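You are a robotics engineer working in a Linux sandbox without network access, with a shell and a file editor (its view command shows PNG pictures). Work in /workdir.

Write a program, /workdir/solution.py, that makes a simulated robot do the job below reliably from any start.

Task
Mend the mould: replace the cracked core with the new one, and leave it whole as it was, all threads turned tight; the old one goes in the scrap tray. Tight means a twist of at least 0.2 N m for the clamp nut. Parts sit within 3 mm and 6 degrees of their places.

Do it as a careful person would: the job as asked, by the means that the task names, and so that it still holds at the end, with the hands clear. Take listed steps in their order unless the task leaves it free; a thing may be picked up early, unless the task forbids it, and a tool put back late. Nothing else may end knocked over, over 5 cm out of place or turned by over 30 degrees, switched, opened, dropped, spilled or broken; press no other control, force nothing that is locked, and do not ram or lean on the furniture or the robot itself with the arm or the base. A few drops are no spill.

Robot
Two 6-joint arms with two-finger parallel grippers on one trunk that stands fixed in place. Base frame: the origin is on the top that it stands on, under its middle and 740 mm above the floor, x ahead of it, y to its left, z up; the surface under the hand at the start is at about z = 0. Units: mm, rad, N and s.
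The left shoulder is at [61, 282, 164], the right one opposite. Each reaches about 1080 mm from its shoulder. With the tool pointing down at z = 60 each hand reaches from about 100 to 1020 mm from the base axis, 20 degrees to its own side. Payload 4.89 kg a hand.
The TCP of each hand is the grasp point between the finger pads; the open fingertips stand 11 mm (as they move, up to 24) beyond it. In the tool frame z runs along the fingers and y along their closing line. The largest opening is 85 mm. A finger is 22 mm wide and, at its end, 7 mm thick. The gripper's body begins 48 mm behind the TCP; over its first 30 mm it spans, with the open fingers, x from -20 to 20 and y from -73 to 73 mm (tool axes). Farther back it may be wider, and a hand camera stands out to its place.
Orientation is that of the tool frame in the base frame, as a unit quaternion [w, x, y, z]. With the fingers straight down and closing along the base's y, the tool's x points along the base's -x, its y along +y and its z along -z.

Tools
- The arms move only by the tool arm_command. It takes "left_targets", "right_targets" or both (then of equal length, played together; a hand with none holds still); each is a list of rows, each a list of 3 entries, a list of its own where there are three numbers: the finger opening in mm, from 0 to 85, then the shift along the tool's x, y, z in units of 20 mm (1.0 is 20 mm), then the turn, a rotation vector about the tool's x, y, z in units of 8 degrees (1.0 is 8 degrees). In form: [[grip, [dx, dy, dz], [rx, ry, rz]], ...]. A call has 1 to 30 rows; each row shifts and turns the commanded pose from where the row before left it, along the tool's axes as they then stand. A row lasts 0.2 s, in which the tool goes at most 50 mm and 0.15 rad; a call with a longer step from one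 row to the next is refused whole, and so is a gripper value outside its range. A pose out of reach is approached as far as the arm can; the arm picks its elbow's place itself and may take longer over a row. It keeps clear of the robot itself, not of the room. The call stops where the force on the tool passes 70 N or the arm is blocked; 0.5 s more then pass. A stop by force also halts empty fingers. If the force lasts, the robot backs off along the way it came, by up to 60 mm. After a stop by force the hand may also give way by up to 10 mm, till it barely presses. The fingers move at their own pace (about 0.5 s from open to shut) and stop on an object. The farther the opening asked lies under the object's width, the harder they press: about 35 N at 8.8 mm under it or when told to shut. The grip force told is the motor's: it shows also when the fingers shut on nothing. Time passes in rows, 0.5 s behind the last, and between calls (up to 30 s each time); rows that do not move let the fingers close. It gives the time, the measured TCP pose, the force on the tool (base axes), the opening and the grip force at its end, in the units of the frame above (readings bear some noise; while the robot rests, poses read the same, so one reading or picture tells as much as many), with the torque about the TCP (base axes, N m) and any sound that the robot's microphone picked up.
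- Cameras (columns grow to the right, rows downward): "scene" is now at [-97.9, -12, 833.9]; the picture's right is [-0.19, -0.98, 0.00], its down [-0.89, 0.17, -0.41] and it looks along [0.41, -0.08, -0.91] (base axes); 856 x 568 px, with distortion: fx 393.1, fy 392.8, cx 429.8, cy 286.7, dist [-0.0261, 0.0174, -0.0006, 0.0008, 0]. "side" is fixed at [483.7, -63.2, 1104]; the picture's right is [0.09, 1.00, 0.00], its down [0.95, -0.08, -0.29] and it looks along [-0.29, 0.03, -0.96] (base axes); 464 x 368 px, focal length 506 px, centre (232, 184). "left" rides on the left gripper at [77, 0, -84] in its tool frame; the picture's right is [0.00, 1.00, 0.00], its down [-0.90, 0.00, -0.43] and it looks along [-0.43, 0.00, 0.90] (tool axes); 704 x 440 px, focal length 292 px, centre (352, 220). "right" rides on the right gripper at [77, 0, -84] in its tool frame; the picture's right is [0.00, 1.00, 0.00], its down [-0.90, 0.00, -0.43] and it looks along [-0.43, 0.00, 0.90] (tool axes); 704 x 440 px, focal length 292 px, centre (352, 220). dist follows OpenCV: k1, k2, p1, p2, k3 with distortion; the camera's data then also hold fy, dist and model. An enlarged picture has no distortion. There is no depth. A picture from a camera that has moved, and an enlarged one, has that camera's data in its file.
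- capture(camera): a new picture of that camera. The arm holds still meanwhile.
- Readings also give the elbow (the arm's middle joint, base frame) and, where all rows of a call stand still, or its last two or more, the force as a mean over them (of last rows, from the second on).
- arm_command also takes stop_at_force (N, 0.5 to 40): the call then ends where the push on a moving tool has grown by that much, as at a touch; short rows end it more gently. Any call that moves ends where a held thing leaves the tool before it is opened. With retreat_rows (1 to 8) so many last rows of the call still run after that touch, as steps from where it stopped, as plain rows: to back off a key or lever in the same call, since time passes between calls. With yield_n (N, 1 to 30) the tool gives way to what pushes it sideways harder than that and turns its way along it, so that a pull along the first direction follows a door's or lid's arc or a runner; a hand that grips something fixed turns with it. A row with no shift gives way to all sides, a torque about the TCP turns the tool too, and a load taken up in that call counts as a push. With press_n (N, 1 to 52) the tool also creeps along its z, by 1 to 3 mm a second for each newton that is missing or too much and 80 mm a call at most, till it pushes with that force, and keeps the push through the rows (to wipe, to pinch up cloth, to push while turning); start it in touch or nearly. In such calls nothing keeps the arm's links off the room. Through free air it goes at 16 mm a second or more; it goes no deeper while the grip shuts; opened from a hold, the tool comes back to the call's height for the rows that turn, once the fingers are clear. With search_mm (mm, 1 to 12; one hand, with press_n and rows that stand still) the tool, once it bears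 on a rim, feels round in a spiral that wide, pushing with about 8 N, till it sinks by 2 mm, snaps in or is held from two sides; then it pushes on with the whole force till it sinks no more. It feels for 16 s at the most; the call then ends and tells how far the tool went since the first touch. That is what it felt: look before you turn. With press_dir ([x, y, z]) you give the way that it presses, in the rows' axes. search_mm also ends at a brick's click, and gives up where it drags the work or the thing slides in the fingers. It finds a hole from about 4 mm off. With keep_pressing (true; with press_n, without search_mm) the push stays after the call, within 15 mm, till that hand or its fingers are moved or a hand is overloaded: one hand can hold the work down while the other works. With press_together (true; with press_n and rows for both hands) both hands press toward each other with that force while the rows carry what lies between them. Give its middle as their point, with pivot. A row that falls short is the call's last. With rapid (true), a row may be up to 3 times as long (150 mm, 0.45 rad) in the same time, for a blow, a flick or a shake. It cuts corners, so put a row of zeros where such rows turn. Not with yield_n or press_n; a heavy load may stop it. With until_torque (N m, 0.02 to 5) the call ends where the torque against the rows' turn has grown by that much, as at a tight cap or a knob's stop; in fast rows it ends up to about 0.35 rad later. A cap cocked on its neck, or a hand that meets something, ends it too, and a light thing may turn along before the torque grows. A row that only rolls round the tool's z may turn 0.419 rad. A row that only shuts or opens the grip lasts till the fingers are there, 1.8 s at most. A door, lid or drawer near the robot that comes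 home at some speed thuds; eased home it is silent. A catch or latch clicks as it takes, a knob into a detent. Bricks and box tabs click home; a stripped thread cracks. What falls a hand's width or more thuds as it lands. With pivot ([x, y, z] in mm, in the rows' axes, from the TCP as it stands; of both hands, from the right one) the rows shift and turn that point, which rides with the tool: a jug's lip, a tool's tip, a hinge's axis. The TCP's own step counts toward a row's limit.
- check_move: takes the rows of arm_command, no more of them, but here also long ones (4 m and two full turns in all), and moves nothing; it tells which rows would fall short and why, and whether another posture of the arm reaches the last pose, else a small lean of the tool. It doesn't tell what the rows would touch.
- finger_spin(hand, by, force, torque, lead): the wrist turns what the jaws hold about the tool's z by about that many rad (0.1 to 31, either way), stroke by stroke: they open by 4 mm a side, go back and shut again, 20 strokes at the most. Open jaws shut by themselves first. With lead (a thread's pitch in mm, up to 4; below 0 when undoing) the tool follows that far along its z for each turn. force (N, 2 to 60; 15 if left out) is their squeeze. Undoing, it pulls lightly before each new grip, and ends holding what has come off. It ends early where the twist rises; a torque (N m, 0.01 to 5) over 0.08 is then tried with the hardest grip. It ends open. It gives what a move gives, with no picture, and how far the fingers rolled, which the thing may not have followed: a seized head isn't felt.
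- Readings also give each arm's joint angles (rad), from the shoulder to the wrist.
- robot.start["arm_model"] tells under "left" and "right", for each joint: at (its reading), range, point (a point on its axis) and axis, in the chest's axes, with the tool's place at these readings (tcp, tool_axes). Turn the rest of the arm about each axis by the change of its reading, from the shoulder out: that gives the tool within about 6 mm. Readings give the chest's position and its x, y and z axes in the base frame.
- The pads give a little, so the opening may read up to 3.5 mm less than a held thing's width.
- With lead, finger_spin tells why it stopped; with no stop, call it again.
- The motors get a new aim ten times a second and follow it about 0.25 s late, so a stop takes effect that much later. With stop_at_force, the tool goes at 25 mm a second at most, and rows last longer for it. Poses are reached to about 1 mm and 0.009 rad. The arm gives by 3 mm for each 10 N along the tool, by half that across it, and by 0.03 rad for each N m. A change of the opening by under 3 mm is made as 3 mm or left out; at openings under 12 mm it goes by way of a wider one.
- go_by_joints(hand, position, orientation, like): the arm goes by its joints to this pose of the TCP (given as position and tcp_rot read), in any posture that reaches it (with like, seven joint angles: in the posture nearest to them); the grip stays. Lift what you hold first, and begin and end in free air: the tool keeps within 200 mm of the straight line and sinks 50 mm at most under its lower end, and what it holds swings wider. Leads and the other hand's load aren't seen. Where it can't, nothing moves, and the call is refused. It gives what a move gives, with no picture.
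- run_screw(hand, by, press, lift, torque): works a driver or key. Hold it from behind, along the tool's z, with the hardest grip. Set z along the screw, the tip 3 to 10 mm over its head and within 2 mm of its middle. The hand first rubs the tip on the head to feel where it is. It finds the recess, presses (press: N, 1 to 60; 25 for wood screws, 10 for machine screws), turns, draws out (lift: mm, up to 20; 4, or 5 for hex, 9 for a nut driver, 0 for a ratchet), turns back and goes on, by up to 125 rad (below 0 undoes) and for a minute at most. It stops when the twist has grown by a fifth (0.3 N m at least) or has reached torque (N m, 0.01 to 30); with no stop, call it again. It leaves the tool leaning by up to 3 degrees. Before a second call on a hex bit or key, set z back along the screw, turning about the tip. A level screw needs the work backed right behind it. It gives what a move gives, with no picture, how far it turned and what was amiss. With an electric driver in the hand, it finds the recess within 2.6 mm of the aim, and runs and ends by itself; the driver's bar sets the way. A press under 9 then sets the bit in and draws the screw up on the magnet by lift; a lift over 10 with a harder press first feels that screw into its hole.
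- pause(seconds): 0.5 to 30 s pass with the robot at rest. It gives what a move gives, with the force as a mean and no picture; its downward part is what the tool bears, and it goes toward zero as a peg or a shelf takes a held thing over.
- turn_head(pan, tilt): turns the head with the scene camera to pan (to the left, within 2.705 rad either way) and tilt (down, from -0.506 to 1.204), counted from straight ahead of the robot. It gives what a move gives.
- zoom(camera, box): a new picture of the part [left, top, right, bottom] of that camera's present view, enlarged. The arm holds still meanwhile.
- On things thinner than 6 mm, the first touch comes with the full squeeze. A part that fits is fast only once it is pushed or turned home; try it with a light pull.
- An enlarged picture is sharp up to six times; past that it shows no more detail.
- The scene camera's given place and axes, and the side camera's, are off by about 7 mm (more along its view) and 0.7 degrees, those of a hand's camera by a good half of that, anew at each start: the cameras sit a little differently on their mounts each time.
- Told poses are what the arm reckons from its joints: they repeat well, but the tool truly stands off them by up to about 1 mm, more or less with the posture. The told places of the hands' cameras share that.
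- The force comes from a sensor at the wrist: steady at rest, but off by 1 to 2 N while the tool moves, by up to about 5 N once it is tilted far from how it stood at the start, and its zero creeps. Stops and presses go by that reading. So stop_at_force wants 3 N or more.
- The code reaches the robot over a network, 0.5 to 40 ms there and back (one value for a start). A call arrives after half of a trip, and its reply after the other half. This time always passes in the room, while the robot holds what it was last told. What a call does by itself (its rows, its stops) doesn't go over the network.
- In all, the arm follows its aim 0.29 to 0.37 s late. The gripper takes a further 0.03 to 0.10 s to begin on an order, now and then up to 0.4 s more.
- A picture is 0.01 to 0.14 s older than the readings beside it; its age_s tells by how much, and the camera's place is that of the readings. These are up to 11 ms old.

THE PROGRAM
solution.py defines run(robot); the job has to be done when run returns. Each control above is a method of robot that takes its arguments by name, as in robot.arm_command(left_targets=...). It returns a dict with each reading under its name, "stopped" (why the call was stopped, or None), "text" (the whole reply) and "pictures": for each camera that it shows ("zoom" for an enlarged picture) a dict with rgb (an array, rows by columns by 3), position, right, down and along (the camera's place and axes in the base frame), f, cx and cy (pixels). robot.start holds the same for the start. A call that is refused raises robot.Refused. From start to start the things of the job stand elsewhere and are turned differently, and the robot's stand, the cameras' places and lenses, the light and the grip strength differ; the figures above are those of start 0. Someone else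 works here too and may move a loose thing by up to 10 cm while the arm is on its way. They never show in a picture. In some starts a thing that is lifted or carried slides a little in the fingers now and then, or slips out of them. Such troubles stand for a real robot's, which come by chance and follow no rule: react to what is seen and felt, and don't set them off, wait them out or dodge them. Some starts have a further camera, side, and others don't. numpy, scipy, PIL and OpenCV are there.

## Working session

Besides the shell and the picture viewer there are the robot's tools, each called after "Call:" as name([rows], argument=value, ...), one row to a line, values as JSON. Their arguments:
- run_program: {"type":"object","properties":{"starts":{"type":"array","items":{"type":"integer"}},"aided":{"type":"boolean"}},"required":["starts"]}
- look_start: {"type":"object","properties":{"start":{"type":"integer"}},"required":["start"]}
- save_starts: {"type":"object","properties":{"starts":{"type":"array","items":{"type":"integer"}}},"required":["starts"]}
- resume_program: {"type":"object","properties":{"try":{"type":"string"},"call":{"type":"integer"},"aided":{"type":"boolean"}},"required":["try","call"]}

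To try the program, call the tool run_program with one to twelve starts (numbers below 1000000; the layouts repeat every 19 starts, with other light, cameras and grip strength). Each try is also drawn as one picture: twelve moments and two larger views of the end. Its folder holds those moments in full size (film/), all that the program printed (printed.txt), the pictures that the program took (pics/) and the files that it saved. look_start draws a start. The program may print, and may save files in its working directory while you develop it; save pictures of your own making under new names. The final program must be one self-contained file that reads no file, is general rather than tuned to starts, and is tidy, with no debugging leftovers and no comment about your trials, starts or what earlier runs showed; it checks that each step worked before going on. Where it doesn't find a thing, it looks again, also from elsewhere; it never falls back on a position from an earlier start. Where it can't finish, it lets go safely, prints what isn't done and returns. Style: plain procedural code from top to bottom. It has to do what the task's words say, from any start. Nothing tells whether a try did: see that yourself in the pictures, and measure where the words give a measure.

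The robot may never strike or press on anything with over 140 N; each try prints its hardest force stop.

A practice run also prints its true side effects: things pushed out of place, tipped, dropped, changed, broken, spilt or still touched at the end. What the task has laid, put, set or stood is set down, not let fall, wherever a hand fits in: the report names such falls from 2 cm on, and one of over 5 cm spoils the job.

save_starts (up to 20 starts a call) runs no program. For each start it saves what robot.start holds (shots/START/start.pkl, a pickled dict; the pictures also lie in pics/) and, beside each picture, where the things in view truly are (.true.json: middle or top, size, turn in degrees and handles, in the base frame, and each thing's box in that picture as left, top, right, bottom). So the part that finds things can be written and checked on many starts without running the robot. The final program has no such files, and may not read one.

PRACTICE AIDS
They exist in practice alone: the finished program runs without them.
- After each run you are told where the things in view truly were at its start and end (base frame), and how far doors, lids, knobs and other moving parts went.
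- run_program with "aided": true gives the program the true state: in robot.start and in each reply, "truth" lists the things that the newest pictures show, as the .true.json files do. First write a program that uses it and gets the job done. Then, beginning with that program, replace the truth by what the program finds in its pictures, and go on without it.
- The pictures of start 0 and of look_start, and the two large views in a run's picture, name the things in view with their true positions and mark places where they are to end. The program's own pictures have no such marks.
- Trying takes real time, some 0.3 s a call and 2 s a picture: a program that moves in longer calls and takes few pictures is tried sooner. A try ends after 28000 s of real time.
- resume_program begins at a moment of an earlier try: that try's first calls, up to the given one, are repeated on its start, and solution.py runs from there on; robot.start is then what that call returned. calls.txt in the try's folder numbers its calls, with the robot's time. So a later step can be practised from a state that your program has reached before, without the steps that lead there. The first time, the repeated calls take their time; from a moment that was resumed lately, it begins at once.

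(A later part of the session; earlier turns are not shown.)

```bash
cd /workdir; sed -n 1,700p solution.py
```

```text
"""Replace the cracked core of a clamped mould with the new one, using the right hand and its camera.

Lengths are in mm and angles in degrees. A pose of the hand is [x, y, z, yaw, tilt]: the fingers point down at
tilt 0 and always close along a level line.
"""
import re
from itertools import product

import cv2
import numpy as np
from scipy.optimize import least_squares
from scipy.spatial.transform import Rotation

HAND = "right"
ARM_BASE = {"right": np.array([60.0, -420.0]), "left": np.array([60.0, 420.0])}
SHOULDER_HEIGHT = 164.0
ARM_LENGTH = 806.0
WRIST_OFFSET = 127.0
WRIST_LENGTH = 242.0
ROLL_RANGE = 166.0
TILTS = (-30, -15, 0, 15, 30, 45, 60)
PARKED_HEADING = -40.0
CAMERA_PLACE = np.array([77.0, 0.0, -84.0])
PAD_DEPTH = 16.5

BENCH = (-130.0, 700.0, 620.0)
MAT_COLOUR = np.array([97.0, 134.0, 113.0], np.float32)
SAFE_HEIGHT = 52.0
SURVEY_HEIGHT = 340.0
SURVEY = ((200, -200, 0), (200, 110, 0), (350, 110, 0), (350, 110, 180), (300, -180, 180), (200, -230, -90),
          (230, -60, 90), (230, 260, 0), (380, -300, 0), (260, 260, 180))

# The mould's measures, from its middle and from the bench.
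STUD_OFFSET = 68.0
POCKET_OFFSET = 26.0
NUT_SEAT = 106.0
NUT_TOP = 121.0
SPRUE_TOP = 116.0
PITCH = 1.25
TWIST = 0.36
TRAY_FLOOR = 4.0
FLOORS = (0.0, TRAY_FLOOR, 16.0, 26.0, 70.0, 96.0)

# A box is (along, across, half length, half width, top). A section is (radius, from, to) along a part's axis,
# counted from its middle. "hang" is the height of the TCP over a held part's foot, "seat" the height of the foot
# when the part rests on the mould, and "pin" the top of what it slides over to get there.
MOULD_BOXES = ((0, 0, 111, 49, 16), (0, 0, 86, 29, 70), (47, 0, 9, 50, 62), (-47, 0, 9, 50, 62),
               (68, 0, 8, 8, 121), (-68, 0, 8, 8, 121), (26, 0, 3, 3, 85), (-26, 0, 3, 3, 85))
NUT = dict(boxes=((0, 0, 14, 14, 15),), sections=((9.0, -7.5, -2.5), (14.0, -2.5, 7.5)), size=(14, 14, 15.0),
           hang=26.4, widths=(16, 27), opening=44, seat=113.5, pin=121.0, force=4.0, slack=4.8,
           colour="brass", stands_out="gold", radius=14.0, bore=4.3, on_side=90.0)
CORE = dict(boxes=((0, 0, 15, 15, 26),), sections=((15.0, -13.0, -3.0), (11.8, -3.0, 13.0)), size=(15, 15, 26.0),
            hang=36.5, widths=(24, 35), opening=44, seat=60.0, pin=85.0, force=8.0, slack=9.0,
            colour="steel", stands_out="bare", radius=12.0, bore=3.1, on_side=102.0)
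SCRAP = dict(CORE, colour="rust", stands_out="brown")
PLATE = dict(boxes=((0, 0, 86, 29, 26), (0, 0, 26, 26, 46), (68, 0, 14, 14, 36), (-68, 0, 14, 14, 36)),
             sections=((28.0, -23.0, 23.0),), size=(85, 28, 46.0),
             hang=23.0, widths=(56, 56), opening=76, seat=70.0, pin=121.0, force=14.0, slack=9.0)
TRAY = dict(boxes=((0, 0, 65, 50, TRAY_FLOOR), (64, 0, 4, 53, 32), (-64, 0, 4, 53, 32),
                   (0, 49, 68, 4, 32), (0, -49, 68, 4, 32)))
KINDS = {"first nut": NUT, "second nut": NUT, "new core": CORE, "sound core": CORE, "cracked core": SCRAP,
         "cavity plate": PLATE, "scrap tray": TRAY}

state = {}
world = {}


class Failed(Exception):
    """A step of the job could not be done."""


class Dropped(Exception):
    """What the hand carried has left the fingers."""


# ---------------------------------------------------------------- motion

def orient(yaw, tilt=0.0):
    return Rotation.from_euler("ZY", [yaw, 180.0 + tilt], degrees=True).as_matrix()


def unit(angle):
    return np.array([np.cos(np.radians(angle)), np.sin(np.radians(angle))])


def wrapped(angle):
    return (angle + 180.0) % 360.0 - 180.0


def tip_reach(opening):
    return float(np.interp(opening, [0, 10, 28, 40, 56, 70, 85], [25.1, 25.0, 23.9, 22.7, 20.1, 16.5, 11.0]))


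def heading(xy, hand=HAND):
    """Direction of the arm's plane, which is also the middle of the wrist's roll range."""
    d = np.asarray(xy[:2], float) - ARM_BASE[hand]
    lean = np.degrees(np.arcsin(min(1.0, WRIST_OFFSET / np.hypot(*d))))
    return np.degrees(np.arctan2(d[1], d[0])) + (lean if hand == "left" else -lean)


def reading(name, hand=HAND):
    return np.array(state["reply"][hand + "_" + name], float)


def measured(hand=HAND):
    """The hand's pose, and its turn as a rotation matrix."""
    w, x, y, z = reading("tcp_rot", hand)
    rot = Rotation.from_quat([x, y, z, w]).as_matrix()
    joints = np.degrees(reading("joint angles", hand))
    rough = (joints[0] - joints[6]) * (1 if hand == "right" else -1)
    yaw = rough + wrapped(np.degrees(np.arctan2(-rot[0, 1], rot[1, 1])) - rough)
    tilt = np.degrees(np.arctan2(rot[2, 0], -rot[2, 2]))
    return np.array([*reading("position", hand), yaw, tilt]), rot


def resync(hand=HAND):
    """Take the hand's measured pose as its aim, without the small lean that a contact leaves."""
    pose, state["rot"][hand] = measured(hand)
    nearest = min(TILTS, key=lambda tilt: abs(tilt - pose[4]))
    if abs(nearest - pose[4]) < 3.0:
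        pose[4] = nearest
    state["aim"][hand] = pose


def aim(hand=HAND):
    return state["aim"][hand].copy()


def line(start, goal, step, turn=8.0):
    """Poses from start to goal, one for each row, easing in and out."""
    need = max(np.linalg.norm(goal[:3] - start[:3]) / step, np.linalg.norm(goal[3:] - start[3:]) / turn, 1e-6)
    count = max(1, int(np.ceil(need)))
    if count < 3:
        weights = np.ones(count)
    else:
        weights = np.concatenate([[0.3, 0.7], np.ones(count - 2), [0.7, 0.3]])
    return [start + (goal - start) * part for part in np.cumsum(weights) / weights.sum()]


def rows_for(poses, hand=HAND):
    place, rot, rows = aim(hand)[:3], state["rot"][hand], []
    for pose in poses:
        after = orient(pose[3], pose[4])
        turn = Rotation.from_matrix(rot.T @ after).as_rotvec(degrees=True)
        rows.append([float(state["grip"][hand]), (rot.T @ (pose[:3] - place) / 20.0).tolist(), (turn / 8.0).tolist()])
        place, rot = pose[:3], after
    return rows


def grips(kind):
    return kind["widths"][0] - 5.0 < reading("opening") < kind["widths"][1] + 4.0


def play(poses, rest=0, hand=HAND, **options):
    """Run the hand through the poses; returns why it stopped, or an empty text."""
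    poses = list(poses) + [poses[-1]] * rest
    level = orient(*aim(hand)[3:])
    if "search_mm" in options:
        state["rot"][hand] = level
    elif Rotation.from_matrix(level.T @ state["rot"][hand]).magnitude() > 0.002:
        poses.insert(0, aim(hand))
    why = ""
    while poses and not why:
        part, poses, start = poses[:30], poses[30:], aim(hand)
        state["reply"] = state["robot"].arm_command(**{hand + "_targets": rows_for(part, hand)}, **options)
        why = state["reply"]["stopped"] or ""
        now, goal = measured(hand)[0], part[-1].copy()
        if "on the row's line" in why:
            way = goal - start
            goal = start + way * np.clip((now - start)[:3] @ way[:3] / max(way[:3] @ way[:3], 1e-9), -1, 1)
        if "press_n" in options or (why and "on the row's line" not in why):
            resync(hand)
        elif np.linalg.norm(now[:3] - goal[:3]) > 5.0 or np.abs(now[3:] - goal[3:]).max() > 5.0:
            resync(hand)
            why = why or "fell short"
        else:
            state["aim"][hand], state["rot"][hand] = goal, orient(goal[3], goal[4])
        if state["load"] and ("left the tool" in why or not grips(state["load"]["kind"])):
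            raise Dropped
    return why


def move(xy=None, z=None, yaw=None, step=35.0, turn=8.0, rest=0, **options):
    start, goal = aim(), aim()
    for where, value in ((slice(0, 2), xy), (2, z), (3, yaw)):
        if value is not None:
            goal[where] = value
    return play(line(start, goal, step, turn), rest, **options)


def feel_to(z, force=5.0, step=3.0):
    """Go slowly up or down to z, stopping at a touch; returns how far the hand is from z then."""
    move(z=z, step=step, stop_at_force=force)
    return abs(aim()[2] - z)


def line_up(xy):
    """Trim the hand's place until its reading agrees with xy."""
    for _ in range(3):
        if np.linalg.norm(reading("position")[:2] - xy) < 0.4:
            break
        state["aim"][HAND][:3] = reading("position")
        move(xy=xy, rest=1)


def set_grip(opening):
    state["grip"][HAND] = opening
    play([aim()], rest=1)


def reachable(poses):
    """How many of these poses the arm can run through, by its own account."""
    fine, index, last = [], [], aim()
    for number, pose in enumerate(poses):
        count = int(np.ceil(max(np.abs(pose[3:] - last[3:]).max() / 60.0, 1)))
        fine += [last + (pose - last) * (i + 1) / count for i in range(count)]
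        index += [number] * count
        last = pose
    try:
        text = state["robot"].check_move(**{HAND + "_targets": rows_for(fine)})["text"]
    except state["robot"].Refused:
        return 0
    short = re.search(r"short\D*(\d+)", text)
    return index[min(int(short.group(1)), len(index)) - 1] if short else len(poses)


def fold_left_arm():
    """Draw the left arm up over its own base, with its shoulder turned away from the bench's middle."""
    start = aim("left")
    first = heading(start, "left")
    reach = (start[:2] - ARM_BASE["left"]) @ unit(first)
    poses, last = [], start
    for ahead, z, direction in ((reach, start[2] + 70, first), (330.0, 590.0, first), (130.0, 660.0, first),
                                *((130.0, 660.0, a) for a in np.linspace(first, PARKED_HEADING, 9)[1:])):
        xy = ARM_BASE["left"] + ahead * unit(direction) + WRIST_OFFSET * unit(direction - 90.0)
        pose = np.array([*xy, z, start[3] + direction - first, 0.0])
        poses += line(last, pose, 40.0)
        last = pose
    return play(poses, hand="left")


# ---------------------------------------------------------------- clearance

def on_mould(along, across=0.0):
    """A place on the mould, given along its length and across it."""
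    x, y, yaw = world["mould"]
    return np.array([x, y]) + along * unit(yaw) + across * unit(yaw + 90.0)


def note(name, how, xy, yaw=0.0, lean=0.0, floor=0.0):
    """Keep a thing's pose, and how it is known: "seated" on the mould, "spotted" upright, or "examined"."""
    world["things"][name] = {"how": how, "xy": np.array(xy, float), "yaw": yaw, "lean": lean, "floor": floor}


def placed(boxes, xy, yaw, floor=0.0):
    return [(*(xy + along * unit(yaw) + across * unit(yaw + 90.0)), yaw, length, width, floor + top)
            for along, across, length, width, top in boxes]


def obstacles(without=None):
    """Everything known on the bench as upright boxes: x, y, yaw, half length, half width, top."""
    boxes = [(0, 0, 0, 50, 50, 60), (-20, 0, 0, 92, 32, 100), (0, 0, 0, 18, 18, 900),
             (*ARM_BASE["right"], 0, 80, 80, 240), (*ARM_BASE["left"], 37, 72, 72, 240),
             (*(ARM_BASE["left"] + 125 * unit(PARKED_HEADING - 90)), PARKED_HEADING, 66, 85, 900)]
    if world["mould"] is not None:
        boxes += placed(MOULD_BOXES, world["mould"][:2], world["mould"][2])
    if world["leaflet"] is not None:
        steps = [((back + 200) / 2, 0, (200 - back) / 2, 217, min(268, 2 * back + 20)) for back in range(0, 140, 10)]
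        boxes += placed(steps, world["leaflet"][:2], world["leaflet"][2])
    for name, thing in world["things"].items():
        if name != without:
            outline = KINDS[name]["boxes"] if thing["lean"] % 180 == 0 else [(0, 0, 18, 18, 31)]
            boxes += placed(outline, thing["xy"], thing["yaw"], thing["floor"])
    return np.array(boxes, float)


def gaps(points, boxes):
    """For each point and box, the level distance between them."""
    d = points[:, None, :2] - boxes[None, :, :2]
    c, s = np.cos(np.radians(boxes[:, 2])), np.sin(np.radians(boxes[:, 2]))
    return np.hypot(np.maximum(np.abs(d[..., 0] * c + d[..., 1] * s) - boxes[:, 3], 0),
                    np.maximum(np.abs(d[..., 1] * c - d[..., 0] * s) - boxes[:, 4], 0))


def clearance(points, boxes):
    """Least distance from the points to the boxes."""
    return float(np.hypot(gaps(points, boxes), np.maximum(points[:, None, 2] - boxes[:, 5], 0)).min())


def floor_under(points, boxes):
    return np.where(gaps(points, boxes) == 0, boxes[:, 5], 0.0).max(1)


def grid(xs, ys, z):
    return np.array([(x, y, z) for x in xs for y in ys], float)


def hand_shape(opening):
    """Points on the underside of the fingers, the gripper's body and the camera, in the tool frame."""
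    tip, half = tip_reach(opening), opening / 2.0
    parts = []
    for z, thick, wide in ((tip, 7, 11), (tip - 14, 9, 11), (tip - 28, 15, 11), (tip - 42, 26, 15)):
        ys = np.linspace(half, half + thick, 2 + thick // 14)
        parts.append(grid((-wide, 0, wide), np.concatenate([ys, -ys]), z))
    parts.append(grid((-20, 0, 20), np.linspace(-1, 1, 11) * max(66, half + 31), -46))
    parts += [np.array([(*(45 * unit(a)), z) for a in range(0, 360, 30)]) for z in (-78, -130)]
    parts.append(grid((55, 77, 98), (-24, 0, 24), -68))
    return np.concatenate(parts)


def load_shape():
    """Points round what the hand carries, in the tool frame."""
    load = state["load"]
    if not load:
        return np.zeros((0, 3))
    length, width, height = load["kind"]["size"]
    faces = [grid(np.linspace(-length, length, 3 + length // 10), (-width, 0, width), side * height / 2)
             for side in (-1, 1)]
    return load["middle"] + np.concatenate(faces) @ orient(0.0, load["tilt"])


def wrist_points(pose, spans):
    """Places on the wrist's links, given ahead of and aside from the wrist's middle."""
    along = orient(pose[3], pose[4])[:, 2]
    wrist = pose[:3] - WRIST_LENGTH * along
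    aside = np.array([*unit(heading(wrist) - 90.0), 0.0])
    ahead = np.cross(aside, along)
    return wrist + np.array(spans) @ np.array([ahead / np.linalg.norm(ahead), aside])


def within_reach(pose, rise=0.0):
    """Whether the arm is long enough for this pose, raised by so much."""
    forearm_end = wrist_points(pose, (-100, WRIST_OFFSET)) + [0, 0, rise]
    return np.linalg.norm(forearm_end - [*ARM_BASE[HAND], SHOULDER_HEIGHT]) < ARM_LENGTH


def hand_points(pose, shape):
    """The shape's points and those under the wrist's links, in the base frame."""
    links = wrist_points(pose, [(55, 0), (0, -50), (-100, -60), (-45, 127), (-45, 190), (-150, 190)]) - [0, 0, 55]
    return np.concatenate([pose[:3] + shape @ orient(pose[3], pose[4]).T, links])


def depth(pose, shape):
    """How far the shape reaches down below the TCP."""
    return -float((shape @ orient(pose[3], pose[4])[2]).min())


def at_height(pose, z):
    return np.array([*pose[:2], z, *pose[3:]])


def rate_route(route, shape, boxes):
    """The least room along a route, and its cost: its length, more so tilted or with the load over other things."""
    steps = [pose for a, b in zip(route, route[1:]) for pose in line(a, b, 18.0, 12.0)]
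    room, cost, load = np.inf, sum(0.1 + abs(pose[4]) / 100 for pose in steps), load_shape()
    for pose in steps:
        points = hand_points(pose, shape)
        room = min(room, clearance(points, boxes), points[:, 2].min()) if within_reach(pose) else 0.0
< truncated lines 359-417 >
...he wrist can take at this place, evenly spaced from the first; nearest first."""
    yaws = [yaw for yaw in first % spacing + np.arange(-360.0, 361.0, spacing) if abs(yaw - heading(xy)) <= ROLL_RANGE]
    return sorted(yaws, key=lambda yaw: abs(yaw - aim()[3]))


def ranked(choices, shape, boxes, watch=None):
    """Of the (pose, cost) choices, the poses that leave the hand room, best first; it should see 'watch'."""
    rated = []
    for pose, cost in choices:
        points = hand_points(pose, shape)
        room, cramped = clearance(points, boxes), np.linalg.norm(wrist_points(pose, (0, 0))[:2] - ARM_BASE[HAND]) < 262
        if room < 1.5 or points[:, 2].min() < -0.5 or cramped or not within_reach(pose, 70):
            continue
        value = min(room, 12) - cost - abs(pose[3] - aim()[3]) / 120 - (6 + abs(pose[4]) / 4 if pose[4] else 0)
        if watch is not None:
            eye = pose[:3] + [0, 0, 45] + orient(pose[3], pose[4]) @ CAMERA_PLACE
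            value += 0.7 * min(clearance(np.linspace(watch, eye, 14), boxes), 8)
        rated.append((value, pose))
    return [pose for _, pose in sorted(rated, key=lambda entry: -entry[0])]


def approach(poses, opening, over=SAFE_HEIGHT):
    """Stand over the first of the poses that can be reached, with nothing lower than 'over'; returns that pose."""
    shape = np.concatenate([hand_shape(opening), load_shape()])
    missed = []
    for pose in poses:
        if len(missed) < 30 and not any(np.linalg.norm(pose[:2] - other[:2]) < 15 * len(missed)
                                        and np.abs(pose[3:] - other[3:]).max() < 14.5 for other in missed):
            if travel(at_height(pose, max(over + depth(pose, shape), pose[2] + 15)), opening, then=pose):
                return pose
            missed.append(pose)
    return None


# ---------------------------------------------------------------- pictures

def place_camera(view):
    """Set the camera's place and axes from the told ones and the mount's measured error."""
    place, axes = view["told"]
    view["place"] = place + axes @ state["mount"][:3]
    view["axes"] = axes @ Rotation.from_rotvec(state["mount"][3:]).as_matrix()
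    return view


def project(view, points):
    local = (points - view["place"]) @ view["axes"]
    return view["centre"] + view["f"] * local[..., :2] / np.maximum(local[..., 2:], 1.0)


def on_level(view, pixels, z):
    """The places at height z that these pixels look at."""
    flat = (np.asarray(pixels, float) - view["centre"]) / view["f"]
    rays = np.concatenate([flat, np.ones_like(flat[..., :1])], -1) @ view["axes"].T
    return (view["place"] + rays * (z - view["place"][2]) / np.minimum(rays[..., 2:], -0.05))[..., :2]


def ramp(value, low, high):
    return np.clip((value - low) / (high - low), 0.0, 1.0)


def finger_mask(view, shape, pose, opening):
    """1 where the gripper does not stand in the camera's way."""
    mask, tip, half = np.ones(shape, np.uint8), tip_reach(opening), opening / 2.0
    finger = np.concatenate([grid((-12, 12), (half - 1, half + 9), tip + 1),
                             grid((-12, 12), (half - 2, half + 14), tip - 38)])
    link = np.concatenate([grid((-18, 18), (half - 6, half + 20), tip - 34), grid((20, 0), (8, 85), -50)])
    palm = grid((24, 0), (-70, 70), -44)
    for part in (finger, finger * [1, -1, 1], link, link * [1, -1, 1], palm):
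        corners = project(view, pose[:3] + part @ orient(pose[3], pose[4]).T)
        cv2.fillConvexPoly(mask, cv2.convexHull(corners.round().astype(np.int32)), 0)
    return cv2.erode(mask, np.ones((7, 7), np.uint8)).astype(np.float32)


def balanced(raw):
    """The picture with its brightness and colour cast evened out, going by the green mat where it is in view."""
    smooth = cv2.GaussianBlur(raw, (0, 0), 2.0)
    red, green, blue = cv2.split(smooth + 3.0)
    mat = (green * green > 1.28 * red * blue) & (green > 0.95 * red) & (green > 0.35 * np.percentile(green, 75))
    if mat.mean() > 0.1:
        state["gain"] = MAT_COLOUR / np.median(smooth[mat], 0)
    return raw * state["gain"]


def develop(picture, pose, opening):
    """Turn a picture into layers that tell how much each pixel looks like each material."""
    view = place_camera({"told": (np.array(picture["position"], float),
                                  np.array([picture[k] for k in ("right", "down", "along")], float).T),
                         "f": float(picture["f"]), "centre": np.array([picture["cx"], picture["cy"]]) - 0.5})
    raw = np.asarray(picture["rgb"], np.float32)
    glare = ramp(cv2.GaussianBlur(raw, (0, 0), 0.9)[..., :2].min(2), 229, 249)
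    rgb = balanced(raw)
    red, green, blue = cv2.split(cv2.GaussianBlur(rgb, (0, 0), 0.9) + 6.0)
    warm, yellow, level = np.log(red / green), np.log(green / blue), green / 140.0
    grey = ramp(warm, -0.16, -0.08) * ramp(warm, 0.24, 0.14) * ramp(np.abs(yellow - 0.04), 0.3, 0.2)
    brass = np.maximum(ramp(yellow - warm, 0.12, 0.3) * ramp(warm, -0.12, -0.04) * ramp(yellow, 0.2, 0.4),
                       glare * ramp(yellow, 0.0, 0.15))
    slope = np.hypot(*np.gradient(np.log(cv2.GaussianBlur(rgb.mean(2), (0, 0), 0.9) + 12.0)))
    layers = {
        "free": finger_mask(view, green.shape, pose, opening),
        "light": cv2.GaussianBlur(rgb[..., 0], (0, 0), 0.6) + 12.0,
        "edges": ramp(slope, 0.015, 0.07),
        "mat": ramp(np.hypot(warm + 0.31, yellow - 0.16), 0.2, 0.12) * ramp(level, 0.15, 0.25),
        "bare": ramp(warm - 0.5 * yellow, -0.31, -0.2),
        "brass": brass,
        "gold": np.maximum(brass, ramp(yellow, 0.35, 0.6) * ramp(warm, 0.45, 0.33)),
        "copper": ramp(warm, 0.2, 0.35) * ramp(yellow, 0.25, 0.4) * ramp(level, 0.15, 0.3),
        "red": ramp(warm, 0.3, 0.5) * ramp(yellow, 0.35, 0.25),
        "rust": (ramp(warm, 0.12, 0.22) * ramp(yellow, 0.1, 0.2) * ramp(warm - yellow, 0.4, 0.25)
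                 * ramp(level, 1.2, 0.9)),
        "brown": (ramp(warm + 0.5 * yellow, 0.12, 0.22) * ramp(warm - yellow, 0.45, 0.3) * ramp(level, 1.0, 0.75)
                  * ramp(yellow, 0.6, 0.45)),
        "steel": np.maximum(grey * ramp(level, 0.25, 0.4), glare),
        "paper": grey * ramp(level, 0.55, 0.75),
        "black": ramp(level, 0.7, 0.5) * ramp(warm, -0.22, -0.14) * ramp(warm, 0.25, 0.15)}
    view.update({name: layer.astype(np.float32) for name, layer in layers.items()})
    return view


def look():
    picture = state["robot"].capture(camera=HAND)["pictures"][HAND]
    return develop(picture, measured()[0], float(reading("opening")))


def rings(radii, z, count=12, at=(0.0, 0.0)):
    return np.array([(*(at + r * unit(360.0 * (i + 0.5 * k) / count)), z)
                     for k, r in enumerate(radii) for i in range(count)])


def share(views, layer, points, poses, need=0.6):
    """The layer's mean over a thing's points for each pose (x, y, yaw); NaN where too few are in sight."""
    c, s = np.cos(np.radians(poses[:, 2:])), np.sin(np.radians(poses[:, 2:]))
    places = np.stack(np.broadcast_arrays(poses[:, :1] + c * points[:, 0] - s * points[:, 1],
                                          poses[:, 1:2] + s * points[:, 0] + c * points[:, 1], points[:, 2]), -1)
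    total = weight = 0.0
    for view in views:
        pixels = project(view, places).astype(np.float32)
        free = cv2.remap(view["free"], pixels, None, cv2.INTER_NEAREST)
        total = total + (free * cv2.remap(view[layer], pixels, None, cv2.INTER_LINEAR,
                                          borderMode=cv2.BORDER_REPLICATE)).sum(1)
        weight = weight + free.sum(1)
    return np.where(weight >= need * len(points), total / np.maximum(weight, 1e-6), np.nan)


def poses_around(pose, reach, step, turn=0.0, turn_step=1.0):
    shifts = np.arange(-np.floor(reach / step), reach / step + 1e-6) * step
    turns = np.arange(-np.floor(turn / turn_step), turn / turn_step + 1e-6) * turn_step
    return np.asarray(pose, float) + np.stack(np.meshgrid(shifts, shifts, turns), -1).reshape(-1, 3)


def rate(score, poses):
    values = [score(poses[i:i + 8000]) for i in range(0, len(poses), 8000)]
    return np.nan_to_num(np.concatenate([np.zeros(0), *values]), nan=-1.0)


def best_fit(score, poses, step, turn_step=0.0, rounds=3):
    """The pose that scores highest, refined between the given ones, and its score."""
    for _ in range(rounds):
        best = poses[rate(score, poses).argmax()]
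        step, turn_step = step / 2.0, turn_step / 2.0
        poses = poses_around(best, 2 * step, step, 2 * turn_step, turn_step or 1.0)
    values = rate(score, poses)
    return poses[values.argmax()], float(values.max())


def seeds(view, mask, z, step, turns=(0.0,)):
    """Poses on a grid, wherever the mask's pixels fall on the level z over the bench."""
    rows, columns = np.nonzero(mask & (view["free"] > 0))
    cells = np.unique((on_level(view, np.stack([columns, rows], -1), z) / step).round(), axis=0) * step
    cells = cells[(cells[:, 0] > BENCH[0]) & (cells[:, 0] < BENCH[1]) & (np.abs(cells[:, 1]) < BENCH[2])]
    return np.array([(*cell, turn) for cell in cells for turn in turns]).reshape(-1, 3)


def hole_edge(view, radius, z, poses, width=0.8):
    """How much darker it is just inside a circle than just outside it, from 0 to 1."""
    inner = share([view], "light", rings([radius - width], z, 24), poses, 1.0)
    outer = share([view], "light", rings([radius + width], z, 24), poses, 1.0)
    return 1.0 - inner / outer


def centre_of_hole(view, xy, radius, z, reach):
    pose, value = best_fit(lambda poses: hole_edge(view, radius, z, poses),
                           poses_around([*xy, 0.0], reach, 0.5), 0.5)
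    return pose[:2] if value > 0.15 else None


# ---------------------------------------------------------------- finding things

def find_leaflet(views):
    """The middle of the leaflet's foot and the way it leans, from those views that face it."""
    views = [view for view in views if view["axes"][0, 2] > 0.3]
    lean = np.array([np.cos(np.radians(63.0)), 0.0, np.sin(np.radians(63.0))])

    def sheet(places):
        return np.array([up * lean + [0.0, aside, 0.0] for aside, up in places])

    inside = sheet([(a, 5) for a in range(-200, 201, 25)] + [(a, up) for a in (-204, 204) for up in range(20, 200, 25)])
    outside = np.concatenate([grid([-7], range(-200, 201, 25), 0),
                              sheet([(a, up) for a in (-218, 218) for up in range(20, 200, 25)])])
    body = sheet([(a, up) for a in range(-180, 181, 60) for up in range(20, 200, 50)])

    def score(poses):
        return (share(views, "paper", inside, poses) + share(views, "mat", outside, poses)
                + 1.0 - share(views, "mat", body, poses)) / 3.0

    poses = np.array([(x, y, yaw) for x in range(150, 660, 8) for y in range(-400, 520, 40)
                      for yaw in range(-45, 46, 3)], float)
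    pose = poses[rate(score, poses).argmax()]
    poses = np.concatenate([poses_around([*(pose[:2] + aside * unit(pose[2] + 90)), pose[2]], 6, 3, 3, 1.5)
                            for aside in range(-160, 161, 10)])
    pose, value = best_fit(score, poses, 4.0, 1.5)
    return pose if value > 0.65 else None


def mould_score(view, poses):
    nuts = [share([view], "brass", rings((7, 11), NUT_TOP, 8, (side * STUD_OFFSET, 0)), poses) for side in (-1, 1)]
    ring = share([view], "black", rings((15, 22), 111), poses)
    sprue = share([view], "steel", rings([5.5], SPRUE_TOP, 8), poses)
    return (nuts[0] * nuts[1]) ** 0.5 * (0.7 * ring + 0.3 * sprue)


def find_mould(views):
    """The closed mould, by its two brass nuts and the black ring between them."""
    best = (None, 0.5)
    for view in views:
        dark = cv2.morphologyEx((view["black"] > 0.5).astype(np.uint8), cv2.MORPH_CLOSE, np.ones((15, 15)))
        poses = seeds(view, dark > 0, 111, 5.0)
        poses = poses[rate(lambda p: share([view], "black", rings((15, 22), 111), p)
                           * share([view], "steel", rings([4.0], SPRUE_TOP, 6), p), poses) > 0.25]
        if len(poses):
            poses = np.concatenate([poses + [0, 0, yaw] for yaw in range(0, 180, 4)])
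            best = max(best, best_fit(lambda p: mould_score(view, p), poses, 5.0, 4.0), key=lambda fit: fit[1])
    return best[0]


def mould_marks(view):
    """The stud ends and the sprue's bore as (along, z, pixel), as far as they are in sight."""
    pose, value = best_fit(lambda p: mould_score(view, p), poses_around(world["mould"], 24, 3, 6, 3), 3.0, 3.0)
    marks = []
    for along, z, radius in ((-STUD_OFFSET, NUT_TOP, 4.3), (STUD_OFFSET, NUT_TOP, 4.3), (0.0, SPRUE_TOP, 2.1)):
        xy = pose[:2] + along * unit(pose[2])
        layer, radii = ("brass", (7, 10, 12)) if along else ("steel", (4, 6, 7))
        xy = best_fit(lambda p: share([view], layer, rings(radii, z), p) * hole_edge(view, radius, z, p),
                      poses_around([*xy, 0.0], 9, 0.75), 0.75, rounds=0)[0][:2]
        xy = centre_of_hole(view, xy, radius, z, 1.0) if value > 0.4 else None
        if xy is not None:
            marks.append((along, z, project(view, np.array([*xy, z]))))
    return marks


def calibrate(views):
    """Solve for the camera's mount and the mould's place together; returns the misfit in pixels."""
    sightings = [(view, mould_marks(view)) for view in views]
    if sum(len(marks) >= 2 for _, marks in sightings) < 3:
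        return np.inf

    def misses(values):
        state["mount"], world["mould"] = values[:6], values[6:]
        found = [project(place_camera(view), np.array([*on_mould(along), z])) - pixel
                 for view, marks in sightings for along, z, pixel in marks]
        return np.concatenate([*found, values[:3] / 12.0, values[3:6] / 0.02])

    fit = least_squares(misses, [*state["mount"], *world["mould"]], loss="soft_l1", f_scale=0.7,
                        x_scale=[1, 1, 1, 0.01, 0.01, 0.01, 1, 1, 1])
    return float(np.percentile(np.abs(misses(fit.x)[:-6]), 80))


def find_trays(view):
    """The red tray as a list of (pose, score), empty unless its outline is well in view."""
    def walls(out, z):
        ends = [grid([side * (65 + out)], np.linspace(-40, 40, 9), z) for side in (-1, 1)]
        return ends + [grid(np.linspace(-55, 55, 9), [side * (50 + out)], z) for side in (-1, 1)]

    def score(poses):
        sides = []
        for inner, upper, lower in zip(zip(walls(-3, 32), walls(-7, 2)), walls(3, 32), walls(3, 0)):
            beyond = np.fmin(share([view], "red", upper, poses, 0.2), share([view], "red", lower, poses, 0.2))
            sides.append(share([view], "red", np.concatenate(inner), poses, 0.2) - beyond)
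        return np.nan_to_num(sides, nan=0.4).mean(0)

    red = cv2.erode((view["red"] > 0.5).astype(np.uint8), np.ones((7, 7))) > 0
    places = seeds(view, red, 16.0, 8.0)
    if len(places) < 30:
        return []
    pose, value = best_fit(score, poses_around([*np.median(places, 0)[:2], 90.0], 42, 6, 90, 7.5), 6.0, 7.5)
```

```bash
cd /workdir; sed -n 700,1060p solution.py
```

```text
    pose, value = best_fit(score, poses_around([*np.median(places, 0)[:2], 90.0], 42, 6, 90, 7.5), 6.0, 7.5)
    return [(pose, value)] if value > 0.8 else []


def find_plates(view, yaw):
    """The cavity plate on the bench as a list of (pose, score), turned as near to yaw as its shape allows."""
    def ring(poses):
        return share([view], "black", rings((15, 22), 41), poses)

    def score(poses):
        bushes = [share([view], "copper", rings((10, 12.5), 36, 8, (side * STUD_OFFSET, 0)), poses) for side in (-1, 1)]
        return ring(poses) * np.sqrt(np.fmax(*bushes) * np.fmin(*bushes))

    poses = seeds(view, view["steel"] > 0.5, 46, 4.0)
    poses = poses[rate(ring, poses) > 0.6]
    if not len(poses):
        return []
    pose, value = best_fit(score, np.concatenate([poses + [0, 0, yaw + t] for t in range(-90, 90, 4)]), 4.0, 4.0)
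    middle = centre_of_hole(view, pose[:2], 2.1, 46, 4.0)
    if value < 0.6 or middle is None:
        return []
    ends = [(side, centre_of_hole(view, middle + side * STUD_OFFSET * unit(pose[2]), 7.3, 36, 5.0)) for side in (-1, 1)]
    way = sum((side * (end - middle) for side, end in ends if end is not None), unit(pose[2]) * 1e-3)
    return [(np.array([*middle, pose[2] + wrapped(np.degrees(np.arctan2(way[1], way[0])) - pose[2])]), value)]


def peaks(poses, values, least, apart):
    """The poses that score over 'least' and higher than their neighbours, as a list of (pose, score)."""
    found, values = [], values.copy()
    while len(poses) and values.max() > least:
        best = values.argmax()
        found.append((poses[best], float(values[best])))
        values[np.linalg.norm(poses[:, :2] - poses[best, :2], axis=1) < apart] = 0.0
    return found


def find_round_parts(view, kind, floor=0.0):
    """All nuts or cores that stand upright on the level given, as a list of (pose, score)."""
    top, radius, bore = floor + kind["size"][2], kind["radius"], kind["bore"]
    face = rings((bore + 2.5, radius - 2.5), top)
    sectors = np.array_split(rings([bore + 2.5], top, 16), 8)

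    def score(poses):
        dimmest = np.min([share([view], "light", sector, poses, 1.0) for sector in sectors], 0)
        hole = 1.0 - share([view], "light", rings([bore * 0.4], top, 4), poses) / dimmest
        edge = 1.0 if floor else 1.0 - share([view], kind["colour"], rings([radius + 5.0], top, 16), poses, 0.4)
        return share([view], kind["colour"], face, poses, 0.9) * ramp(hole, 0.05, 0.35) * ramp(edge, 0.0, 0.6)

    light = view["light"]
    pits = (light < 0.85 * cv2.blur(light, (21, 21))) & (cv2.blur(view[kind["colour"]], (21, 21)) > 0.15)
    poses = seeds(view, pits, top, 1.5)
    holes = [(centre_of_hole(view, pose[:2], bore, top, 1.5), value)
             for pose, value in peaks(poses, rate(score, poses), 0.5, radius)]
    return [(np.array([*xy, 0.0]), value) for xy, value in holes if xy is not None]


def in_sight(point, eye, boxes):
    return clearance(np.linspace(point, eye, 60), boxes) > 0


def spot(name, views):
    """Note where a thing stands upright on the bench, if one of the views shows it; returns whether one does."""
    kind, known = KINDS[name], world["things"].get(name)
    boxes, sightings = obstacles(name), []
    for view in views:
        if kind is TRAY:
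            sightings += find_trays(view)
        elif kind is PLATE:
            sightings += find_plates(view, known["yaw"])
        else:
            for pose, value in find_round_parts(view, kind):
                behind = on_level(view, project(view, np.array([*pose[:2], kind["size"][2]])), 14.0)
                around = share([view], "mat", rings([kind["radius"] + 14], kind["size"][2], 16), pose[None], 0.3)[0]
                if in_sight([*behind, 14.0], view["place"], boxes) and around > 0.3:
                    sightings.append((pose, value))
    if not sightings:
        return False
    pose = max(sightings, key=lambda s: s[1] - (np.linalg.norm(s[0][:2] - known["xy"]) / 500 if known else 0))[0]
    note(name, "spotted", pose[:2], pose[2])
    return True


def hints(name, view):
    """Places where a nut or core may lie in any pose, as a list of (xy, floor), the likeliest first."""
    kind, boxes, found = KINDS[name], obstacles(name), []
    layer = kind["stands_out"]
    for floor in FLOORS:
        def score(poses):
            return (share([view], layer, rings((5, 9), floor + 12), poses)
                    - share([view], layer, rings([26], floor + 12, 16), poses, 0.4))

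        poses = seeds(view, view[layer] > 0.5, floor + 12, 4.0)
        blobs = peaks(poses, rate(score, poses), 0.4, 24.0)
        if kind is CORE and floor > TRAY_FLOOR:
            blobs += [(pose, 0.5 * value) for pose, value in find_round_parts(view, kind, floor)]
        found += [(value, pose[:2], floor) for pose, value in blobs if floor_under(pose[None], boxes)[0] == floor
                  and in_sight([*pose[:2], floor + 14], view["place"], boxes)]
    return [(xy, floor) for _, xy, floor in sorted(found, key=lambda hint: -hint[0])]


def resting(kind, pose):
    """The middle and the axes of a part at (x, y, bearing, lean, floor) that rests on that floor."""
    frame = Rotation.from_euler("ZY", pose[2:4], degrees=True).as_matrix()
    rise = max(radius * abs(frame[2, 0]) - end * frame[2, 2] for radius, *ends in kind["sections"] for end in ends)
    return np.array([*pose[:2], pose[4] + rise]), frame


def likeness(views, kind, pose):
    """How well a nut or core in this pose matches the colours and the edges in the views."""
    middle, frame = resting(kind, pose)
    turns = np.radians(np.arange(0, 360, 15))[:, None]
    spokes, total = np.cos(turns) * frame[:, 0] + np.sin(turns) * frame[:, 1], []
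    thin, wide = (cv2.getStructuringElement(cv2.MORPH_ELLIPSE, (size, size)) for size in (3, 11))
    for view in views:
        centre = project(view, middle).round()
        faces, upper = np.zeros((2, 101, 101), np.uint8)
        near = 1 if (view["place"] - middle) @ frame[:, 2] > 0 else -1
        end = near * kind["size"][2] / 2
        for number, (radius, *ends) in enumerate((*kind["sections"][::near], (kind["bore"], end, end))):
            rims = project(view, middle + radius * spokes + np.reshape(ends, (2, 1, 1)) * frame[:, 2])
            rims = ((rims - centre + 50) * 16).astype(np.int32)
            lit = (spokes[:, 2] > 0.3) | (np.array([[-1], [1]]) * frame[2, 2] > 0.3)
            cv2.fillConvexPoly(faces, cv2.convexHull(rims.reshape(-1, 2)), 2 * number + 1, shift=4)
            cv2.fillConvexPoly(faces, cv2.convexHull(rims[max(near, 0)]), 2 * number + 2, shift=4)
            cv2.fillConvexPoly(upper, cv2.convexHull(rims[lit]), 1, shift=4)
        seen, sharp, free = (cv2.getRectSubPix(view[layer], (101, 101), tuple(centre))
                             for layer in (kind["stands_out"], "edges", "free"))
        whole = np.minimum(faces, 1)
        inside, outside, edges = (mask * free / (mask.sum() + 1) for mask in (
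            upper - cv2.erode(upper, wide), cv2.dilate(whole, wide) - whole,
            cv2.morphologyEx(faces, cv2.MORPH_GRADIENT, thin) > 0))
        total.append((seen * (inside - outside) + 1.5 * sharp * edges).sum())
    return float(np.mean(total))


def climb(score, pose, steps):
    """The nearest peak of the score from a pose, as (score, pose)."""
    best = score(pose)
    for scale in (1.0, 0.5, 0.25):
        for step in scale * np.diag(steps)[np.nonzero(steps)]:
            for sign in (1, -1):
                while (value := score(pose + sign * step)) > best:
                    best, pose = value, pose + sign * step
    return best, pose


def fit_pose(views, kind, xy, floor):
    """The best match for a nut or core near xy as (score, pose): upright, upside down, on its side or propped up."""
    def score(pose):
        return likeness(views, kind, pose)

    turns = [(0, 0), (0, 180), *((bearing, kind["on_side"]) for bearing in range(0, 360, 30)),
             *((bearing, 35) for bearing in range(0, 360, 60))]
    fits = sorted((climb(score, np.array([*xy, *turn, floor], float), (3, 3, 0, 0, 0)) for turn in turns),
                  key=lambda fit: -fit[0])
    fits = [climb(score, pose, (2, 2, 16, 10, 0) if pose[3] == 35 else (2, 2, 12, 0, 0)) for _, pose in fits[:6]]
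    value, pose = max(fits, key=lambda fit: fit[0])
    if abs(pose[3]) < 12:
        pose[3] = 0.0
    return value, pose


def shows_bore(view, xy, z, bore, within=1.8):
    hole = centre_of_hole(view, xy, bore, z, 5.0)
    return hole is not None and np.linalg.norm(hole - xy) < within


def shows_home(view, name, floor):
    """Whether a view shows a part upright at its place on the mould, with its foot at that height."""
    kind, xy = KINDS[name], world["seats"][name]
    top = floor + kind["size"][2]
    if kind is PLATE:
        return shows_bore(view, xy, top, 2.1, 2.5) and all(
            shows_bore(view, on_mould(side * STUD_OFFSET), NUT_SEAT, 7.3) for side in (-1, 1))
    face = rings((kind["bore"] + 2.5, kind["radius"] - 2.5), top)
    return (share([view], kind["colour"], face, np.array([[*xy, 0.0]]))[0] > 0.5
            and (kind is SCRAP or shows_bore(view, xy, top, kind["bore"])))


# ---------------------------------------------------------------- looking about

def survey_view(number):
    x, y, yaw = SURVEY[number]
    travel([x, y, SURVEY_HEIGHT, yaw, 0.0], 85)
    return look()


def lookouts(known):
    """Pictures from above a thing's last known place, then from all over the bench."""
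    for yaw in yaws_at(known["xy"], 120.0, aim()[3]) if known else ():
        if travel([*known["xy"], 230.0, yaw, 0.0], 85):
            yield look()
    for number in range(len(SURVEY)):
        yield survey_view(number)


def views_of_mould(xy):
    """Pictures of a place on the mould, from one of its long sides and then from the other."""
    for yaw in yaws_at(xy, 180.0, world["mould"][2] + 90):
        if travel([*xy, 172.0, yaw, 0.0], 85):
            yield look()


def views_of(name, xy, floor):
    """Close pictures of a place from up to three sides."""
    boxes, views, used = obstacles(name), [], []
    boxes = boxes[gaps(xy[None], boxes)[0] > 0]
    for back, z in ((15, floor + 95), (15, max(floor + 110, 170)), (90, max(floor + 110, 170)), (15, 250)):
        for yaw in yaws_at(xy, 30.0):
            pose = np.array([*(xy - back * unit(yaw)), z, yaw, 0.0])
            if (len(views) < 3 and all(abs(wrapped(yaw - other)) > 80 for other in used)
                    and in_sight([*xy, floor + 10], pose[:3] + orient(yaw) @ CAMERA_PLACE, boxes) and travel(pose, 85)):
                views.append(look())
                used.append(yaw)
    return views


def examine(name, places):
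    """Note the pose of a nut or core, if close pictures show it near the places (xy, floor); tells whether they do."""
    xy, most = places[0][0], len(places) + 3
    views = views_of(name, *places[0])
    if len(views) < 2:
        return False
    for place, level in (hint for view in views for hint in hints(name, view)):
        if np.linalg.norm(place - xy) < 60 and all(level != z or np.linalg.norm(place - p) > 8 for p, z in places):
            places = places + [(place, level)]
    others = [thing["xy"] for other, thing in world["things"].items() if other != name and "bore" in KINDS[other]]
    fits = [fit_pose(views, KINDS[name], *place) for place in places[:most]]
    fits = [(value, pose) for value, pose in fits
            if value > 1.15 and all(np.linalg.norm(pose[:2] - other) > 15 for other in others)]
    if fits:
        pose = max(fits, key=lambda fit: fit[0])[1]
        note(name, "examined", pose[:2], *pose[2:])
    return bool(fits)


def search(name, upright=True):
    """Look for a thing all over the bench; a nut or core may also lie in any pose, and on other things."""
    known, small, tried = world["things"].get(name), "bore" in KINDS[name], []
    if (upright or not small) and any(spot(name, [view]) for view in lookouts(known)):
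        return
    for view in lookouts(known) if small else ():
        fresh = [hint for hint in hints(name, view) if all(np.linalg.norm(hint[0] - xy) > 20 for xy in tried)]
        for xy, floor in fresh[:2]:
            tried.append(xy)
            if examine(name, [(xy, floor)]):
                return
    raise Failed("the %s is not to be found" % name)


def note_home(name, floor):
    note(name, "seated", world["seats"][name], world["mould"][2], floor=floor)


def locate(name):
    """Find a part again that may have fallen, be it back on its pin or anywhere else."""
    kind, seat = KINDS[name], world["seats"][name]
    if np.linalg.norm(world["things"][name]["xy"] - seat) < 60:
        checks = [shows_home(view, name, kind["seat"]) for view in views_of_mould(seat)]
        if checks and all(checks):
            note_home(name, kind["seat"])
            return
        beside = [(seat + 22 * unit(turn), PLATE["seat"]) for turn in range(0, 360, 60) if kind is CORE]
        if kind is not PLATE and examine(name, [(seat, kind["seat"]), *beside]):
            thing = world["things"][name]
            if thing["lean"] == 0 and np.linalg.norm(thing["xy"] - seat) < 3:
                note_home(name, kind["seat"])
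            return
    search(name, upright=False)


def note_closed_mould():
    for name, along in (("first nut", -STUD_OFFSET), ("second nut", STUD_OFFSET), ("cavity plate", 0.0),
                        ("cracked core", -POCKET_OFFSET), ("sound core", POCKET_OFFSET)):
        world["seats"][name] = on_mould(along)
        note_home(name, NUT_SEAT if KINDS[name] is NUT else KINDS[name]["seat"])


def find_everything():
    """Survey the bench, measure the mould and the camera's mount, and find the tray and the new core."""
    views, close = [survey_view(0)], []
    if fold_left_arm() and fold_left_arm():
        raise Failed("the left arm could not be moved out of the way")
    for number in range(1, len(SURVEY)):
        views.append(survey_view(number))
        if number >= 2:
            world["mould"], world["leaflet"] = find_mould(views), find_leaflet(views)
            if world["mould"] is not None and world["leaflet"] is not None:
                break
    if world["mould"] is None:
        raise Failed("the mould is not to be found")
    note_closed_mould()
    for z in (175.0, 195.0):
        for yaw in sorted(yaws_at(on_mould(0), 90.0, world["mould"][2]), reverse=z > 185):
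            if travel([*on_mould(0), z, yaw, 0.0]):
                close.append(look())
        if calibrate(close) < 1.0:
            break
    else:
        raise Failed("the mould could not be measured")
    note_closed_mould()
    world["views"] = [place_camera(view) for view in views + close]
    for name in ("scrap tray", "new core"):
        if not spot(name, world["views"]):
            search(name)


def find_cracked_core():
    """Tell the cracked core from the sound one by its rust brown colour."""
    seats = [world["seats"][name] for name in ("cracked core", "sound core")]
    places = np.array([(*xy, 0.0) for xy in seats])
    for view in views_of_mould(on_mould(0)):
        rust = share([view], "rust", rings((6, 9), CORE["seat"] + CORE["size"][2]), places)
        if abs(rust[0] - rust[1]) > 0.4:
            world["seats"]["cracked core"] = world["seats"]["new core"] = seats[rust.argmax()]
            world["seats"]["sound core"] = seats[rust.argmin()]
            note_home("cracked core", CORE["seat"])
            note_home("sound core", CORE["seat"])
            return
    raise Failed("neither core looks cracked")


# ---------------------------------------------------------------- picking up

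def righting_tilt(thing, pose):
    """The tilt of the hand at which a thing stands upright, once it is taken in this pose; None if there is none."""
    skew = abs(wrapped(pose[3] - thing["yaw"]))
    if thing["lean"] % 180 and 20 < skew < 160:
        return None
    return wrapped(pose[4] - (thing["lean"] if skew < 90 else -thing["lean"]) - 15.0) + 15.0


def take_hold(name):
    """Shut the fingers on a thing and note how it sits in them; returns whether they hold it."""
    kind, thing = KINDS[name], world["things"][name]
    set_grip(0)
    if not grips(kind):
        set_grip(kind["opening"])
        return False
    if "bore" in kind and thing["lean"] == 0 and thing["how"] != "seated":
        hole = centre_of_hole(look(), thing["xy"], kind["bore"], thing["floor"] + kind["size"][2], 3.0)
        thing["xy"] = thing["xy"] if hole is None else hole
    (pose, rot), tilt = measured(), righting_tilt(thing, aim())
    middle = resting(kind, [*thing["xy"], thing["yaw"], thing["lean"], thing["floor"]])[0]
    state["load"] = {"name": name, "kind": kind, "middle": rot.T @ (middle - pose[:3]) * [1, 0, 1],
                     "tilt": aim()[4] if tilt is None else tilt, "turn": pose[3] - thing["yaw"],
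                     "upright": thing["lean"] == 0}
    del world["things"][name]
    return True


def let_go(kind, rise):
    state["load"] = None
    set_grip(kind["opening"])
    move(z=aim()[2] + rise, step=15.0, rest=2)


def reach_round(name, yaws):
    """Bring the open fingers down round a part on the mould; returns whether they got there."""
    kind, thing = KINDS[name], world["things"][name]
    over = thing["floor"] + kind["size"][2] + 14 + tip_reach(kind["opening"])
```

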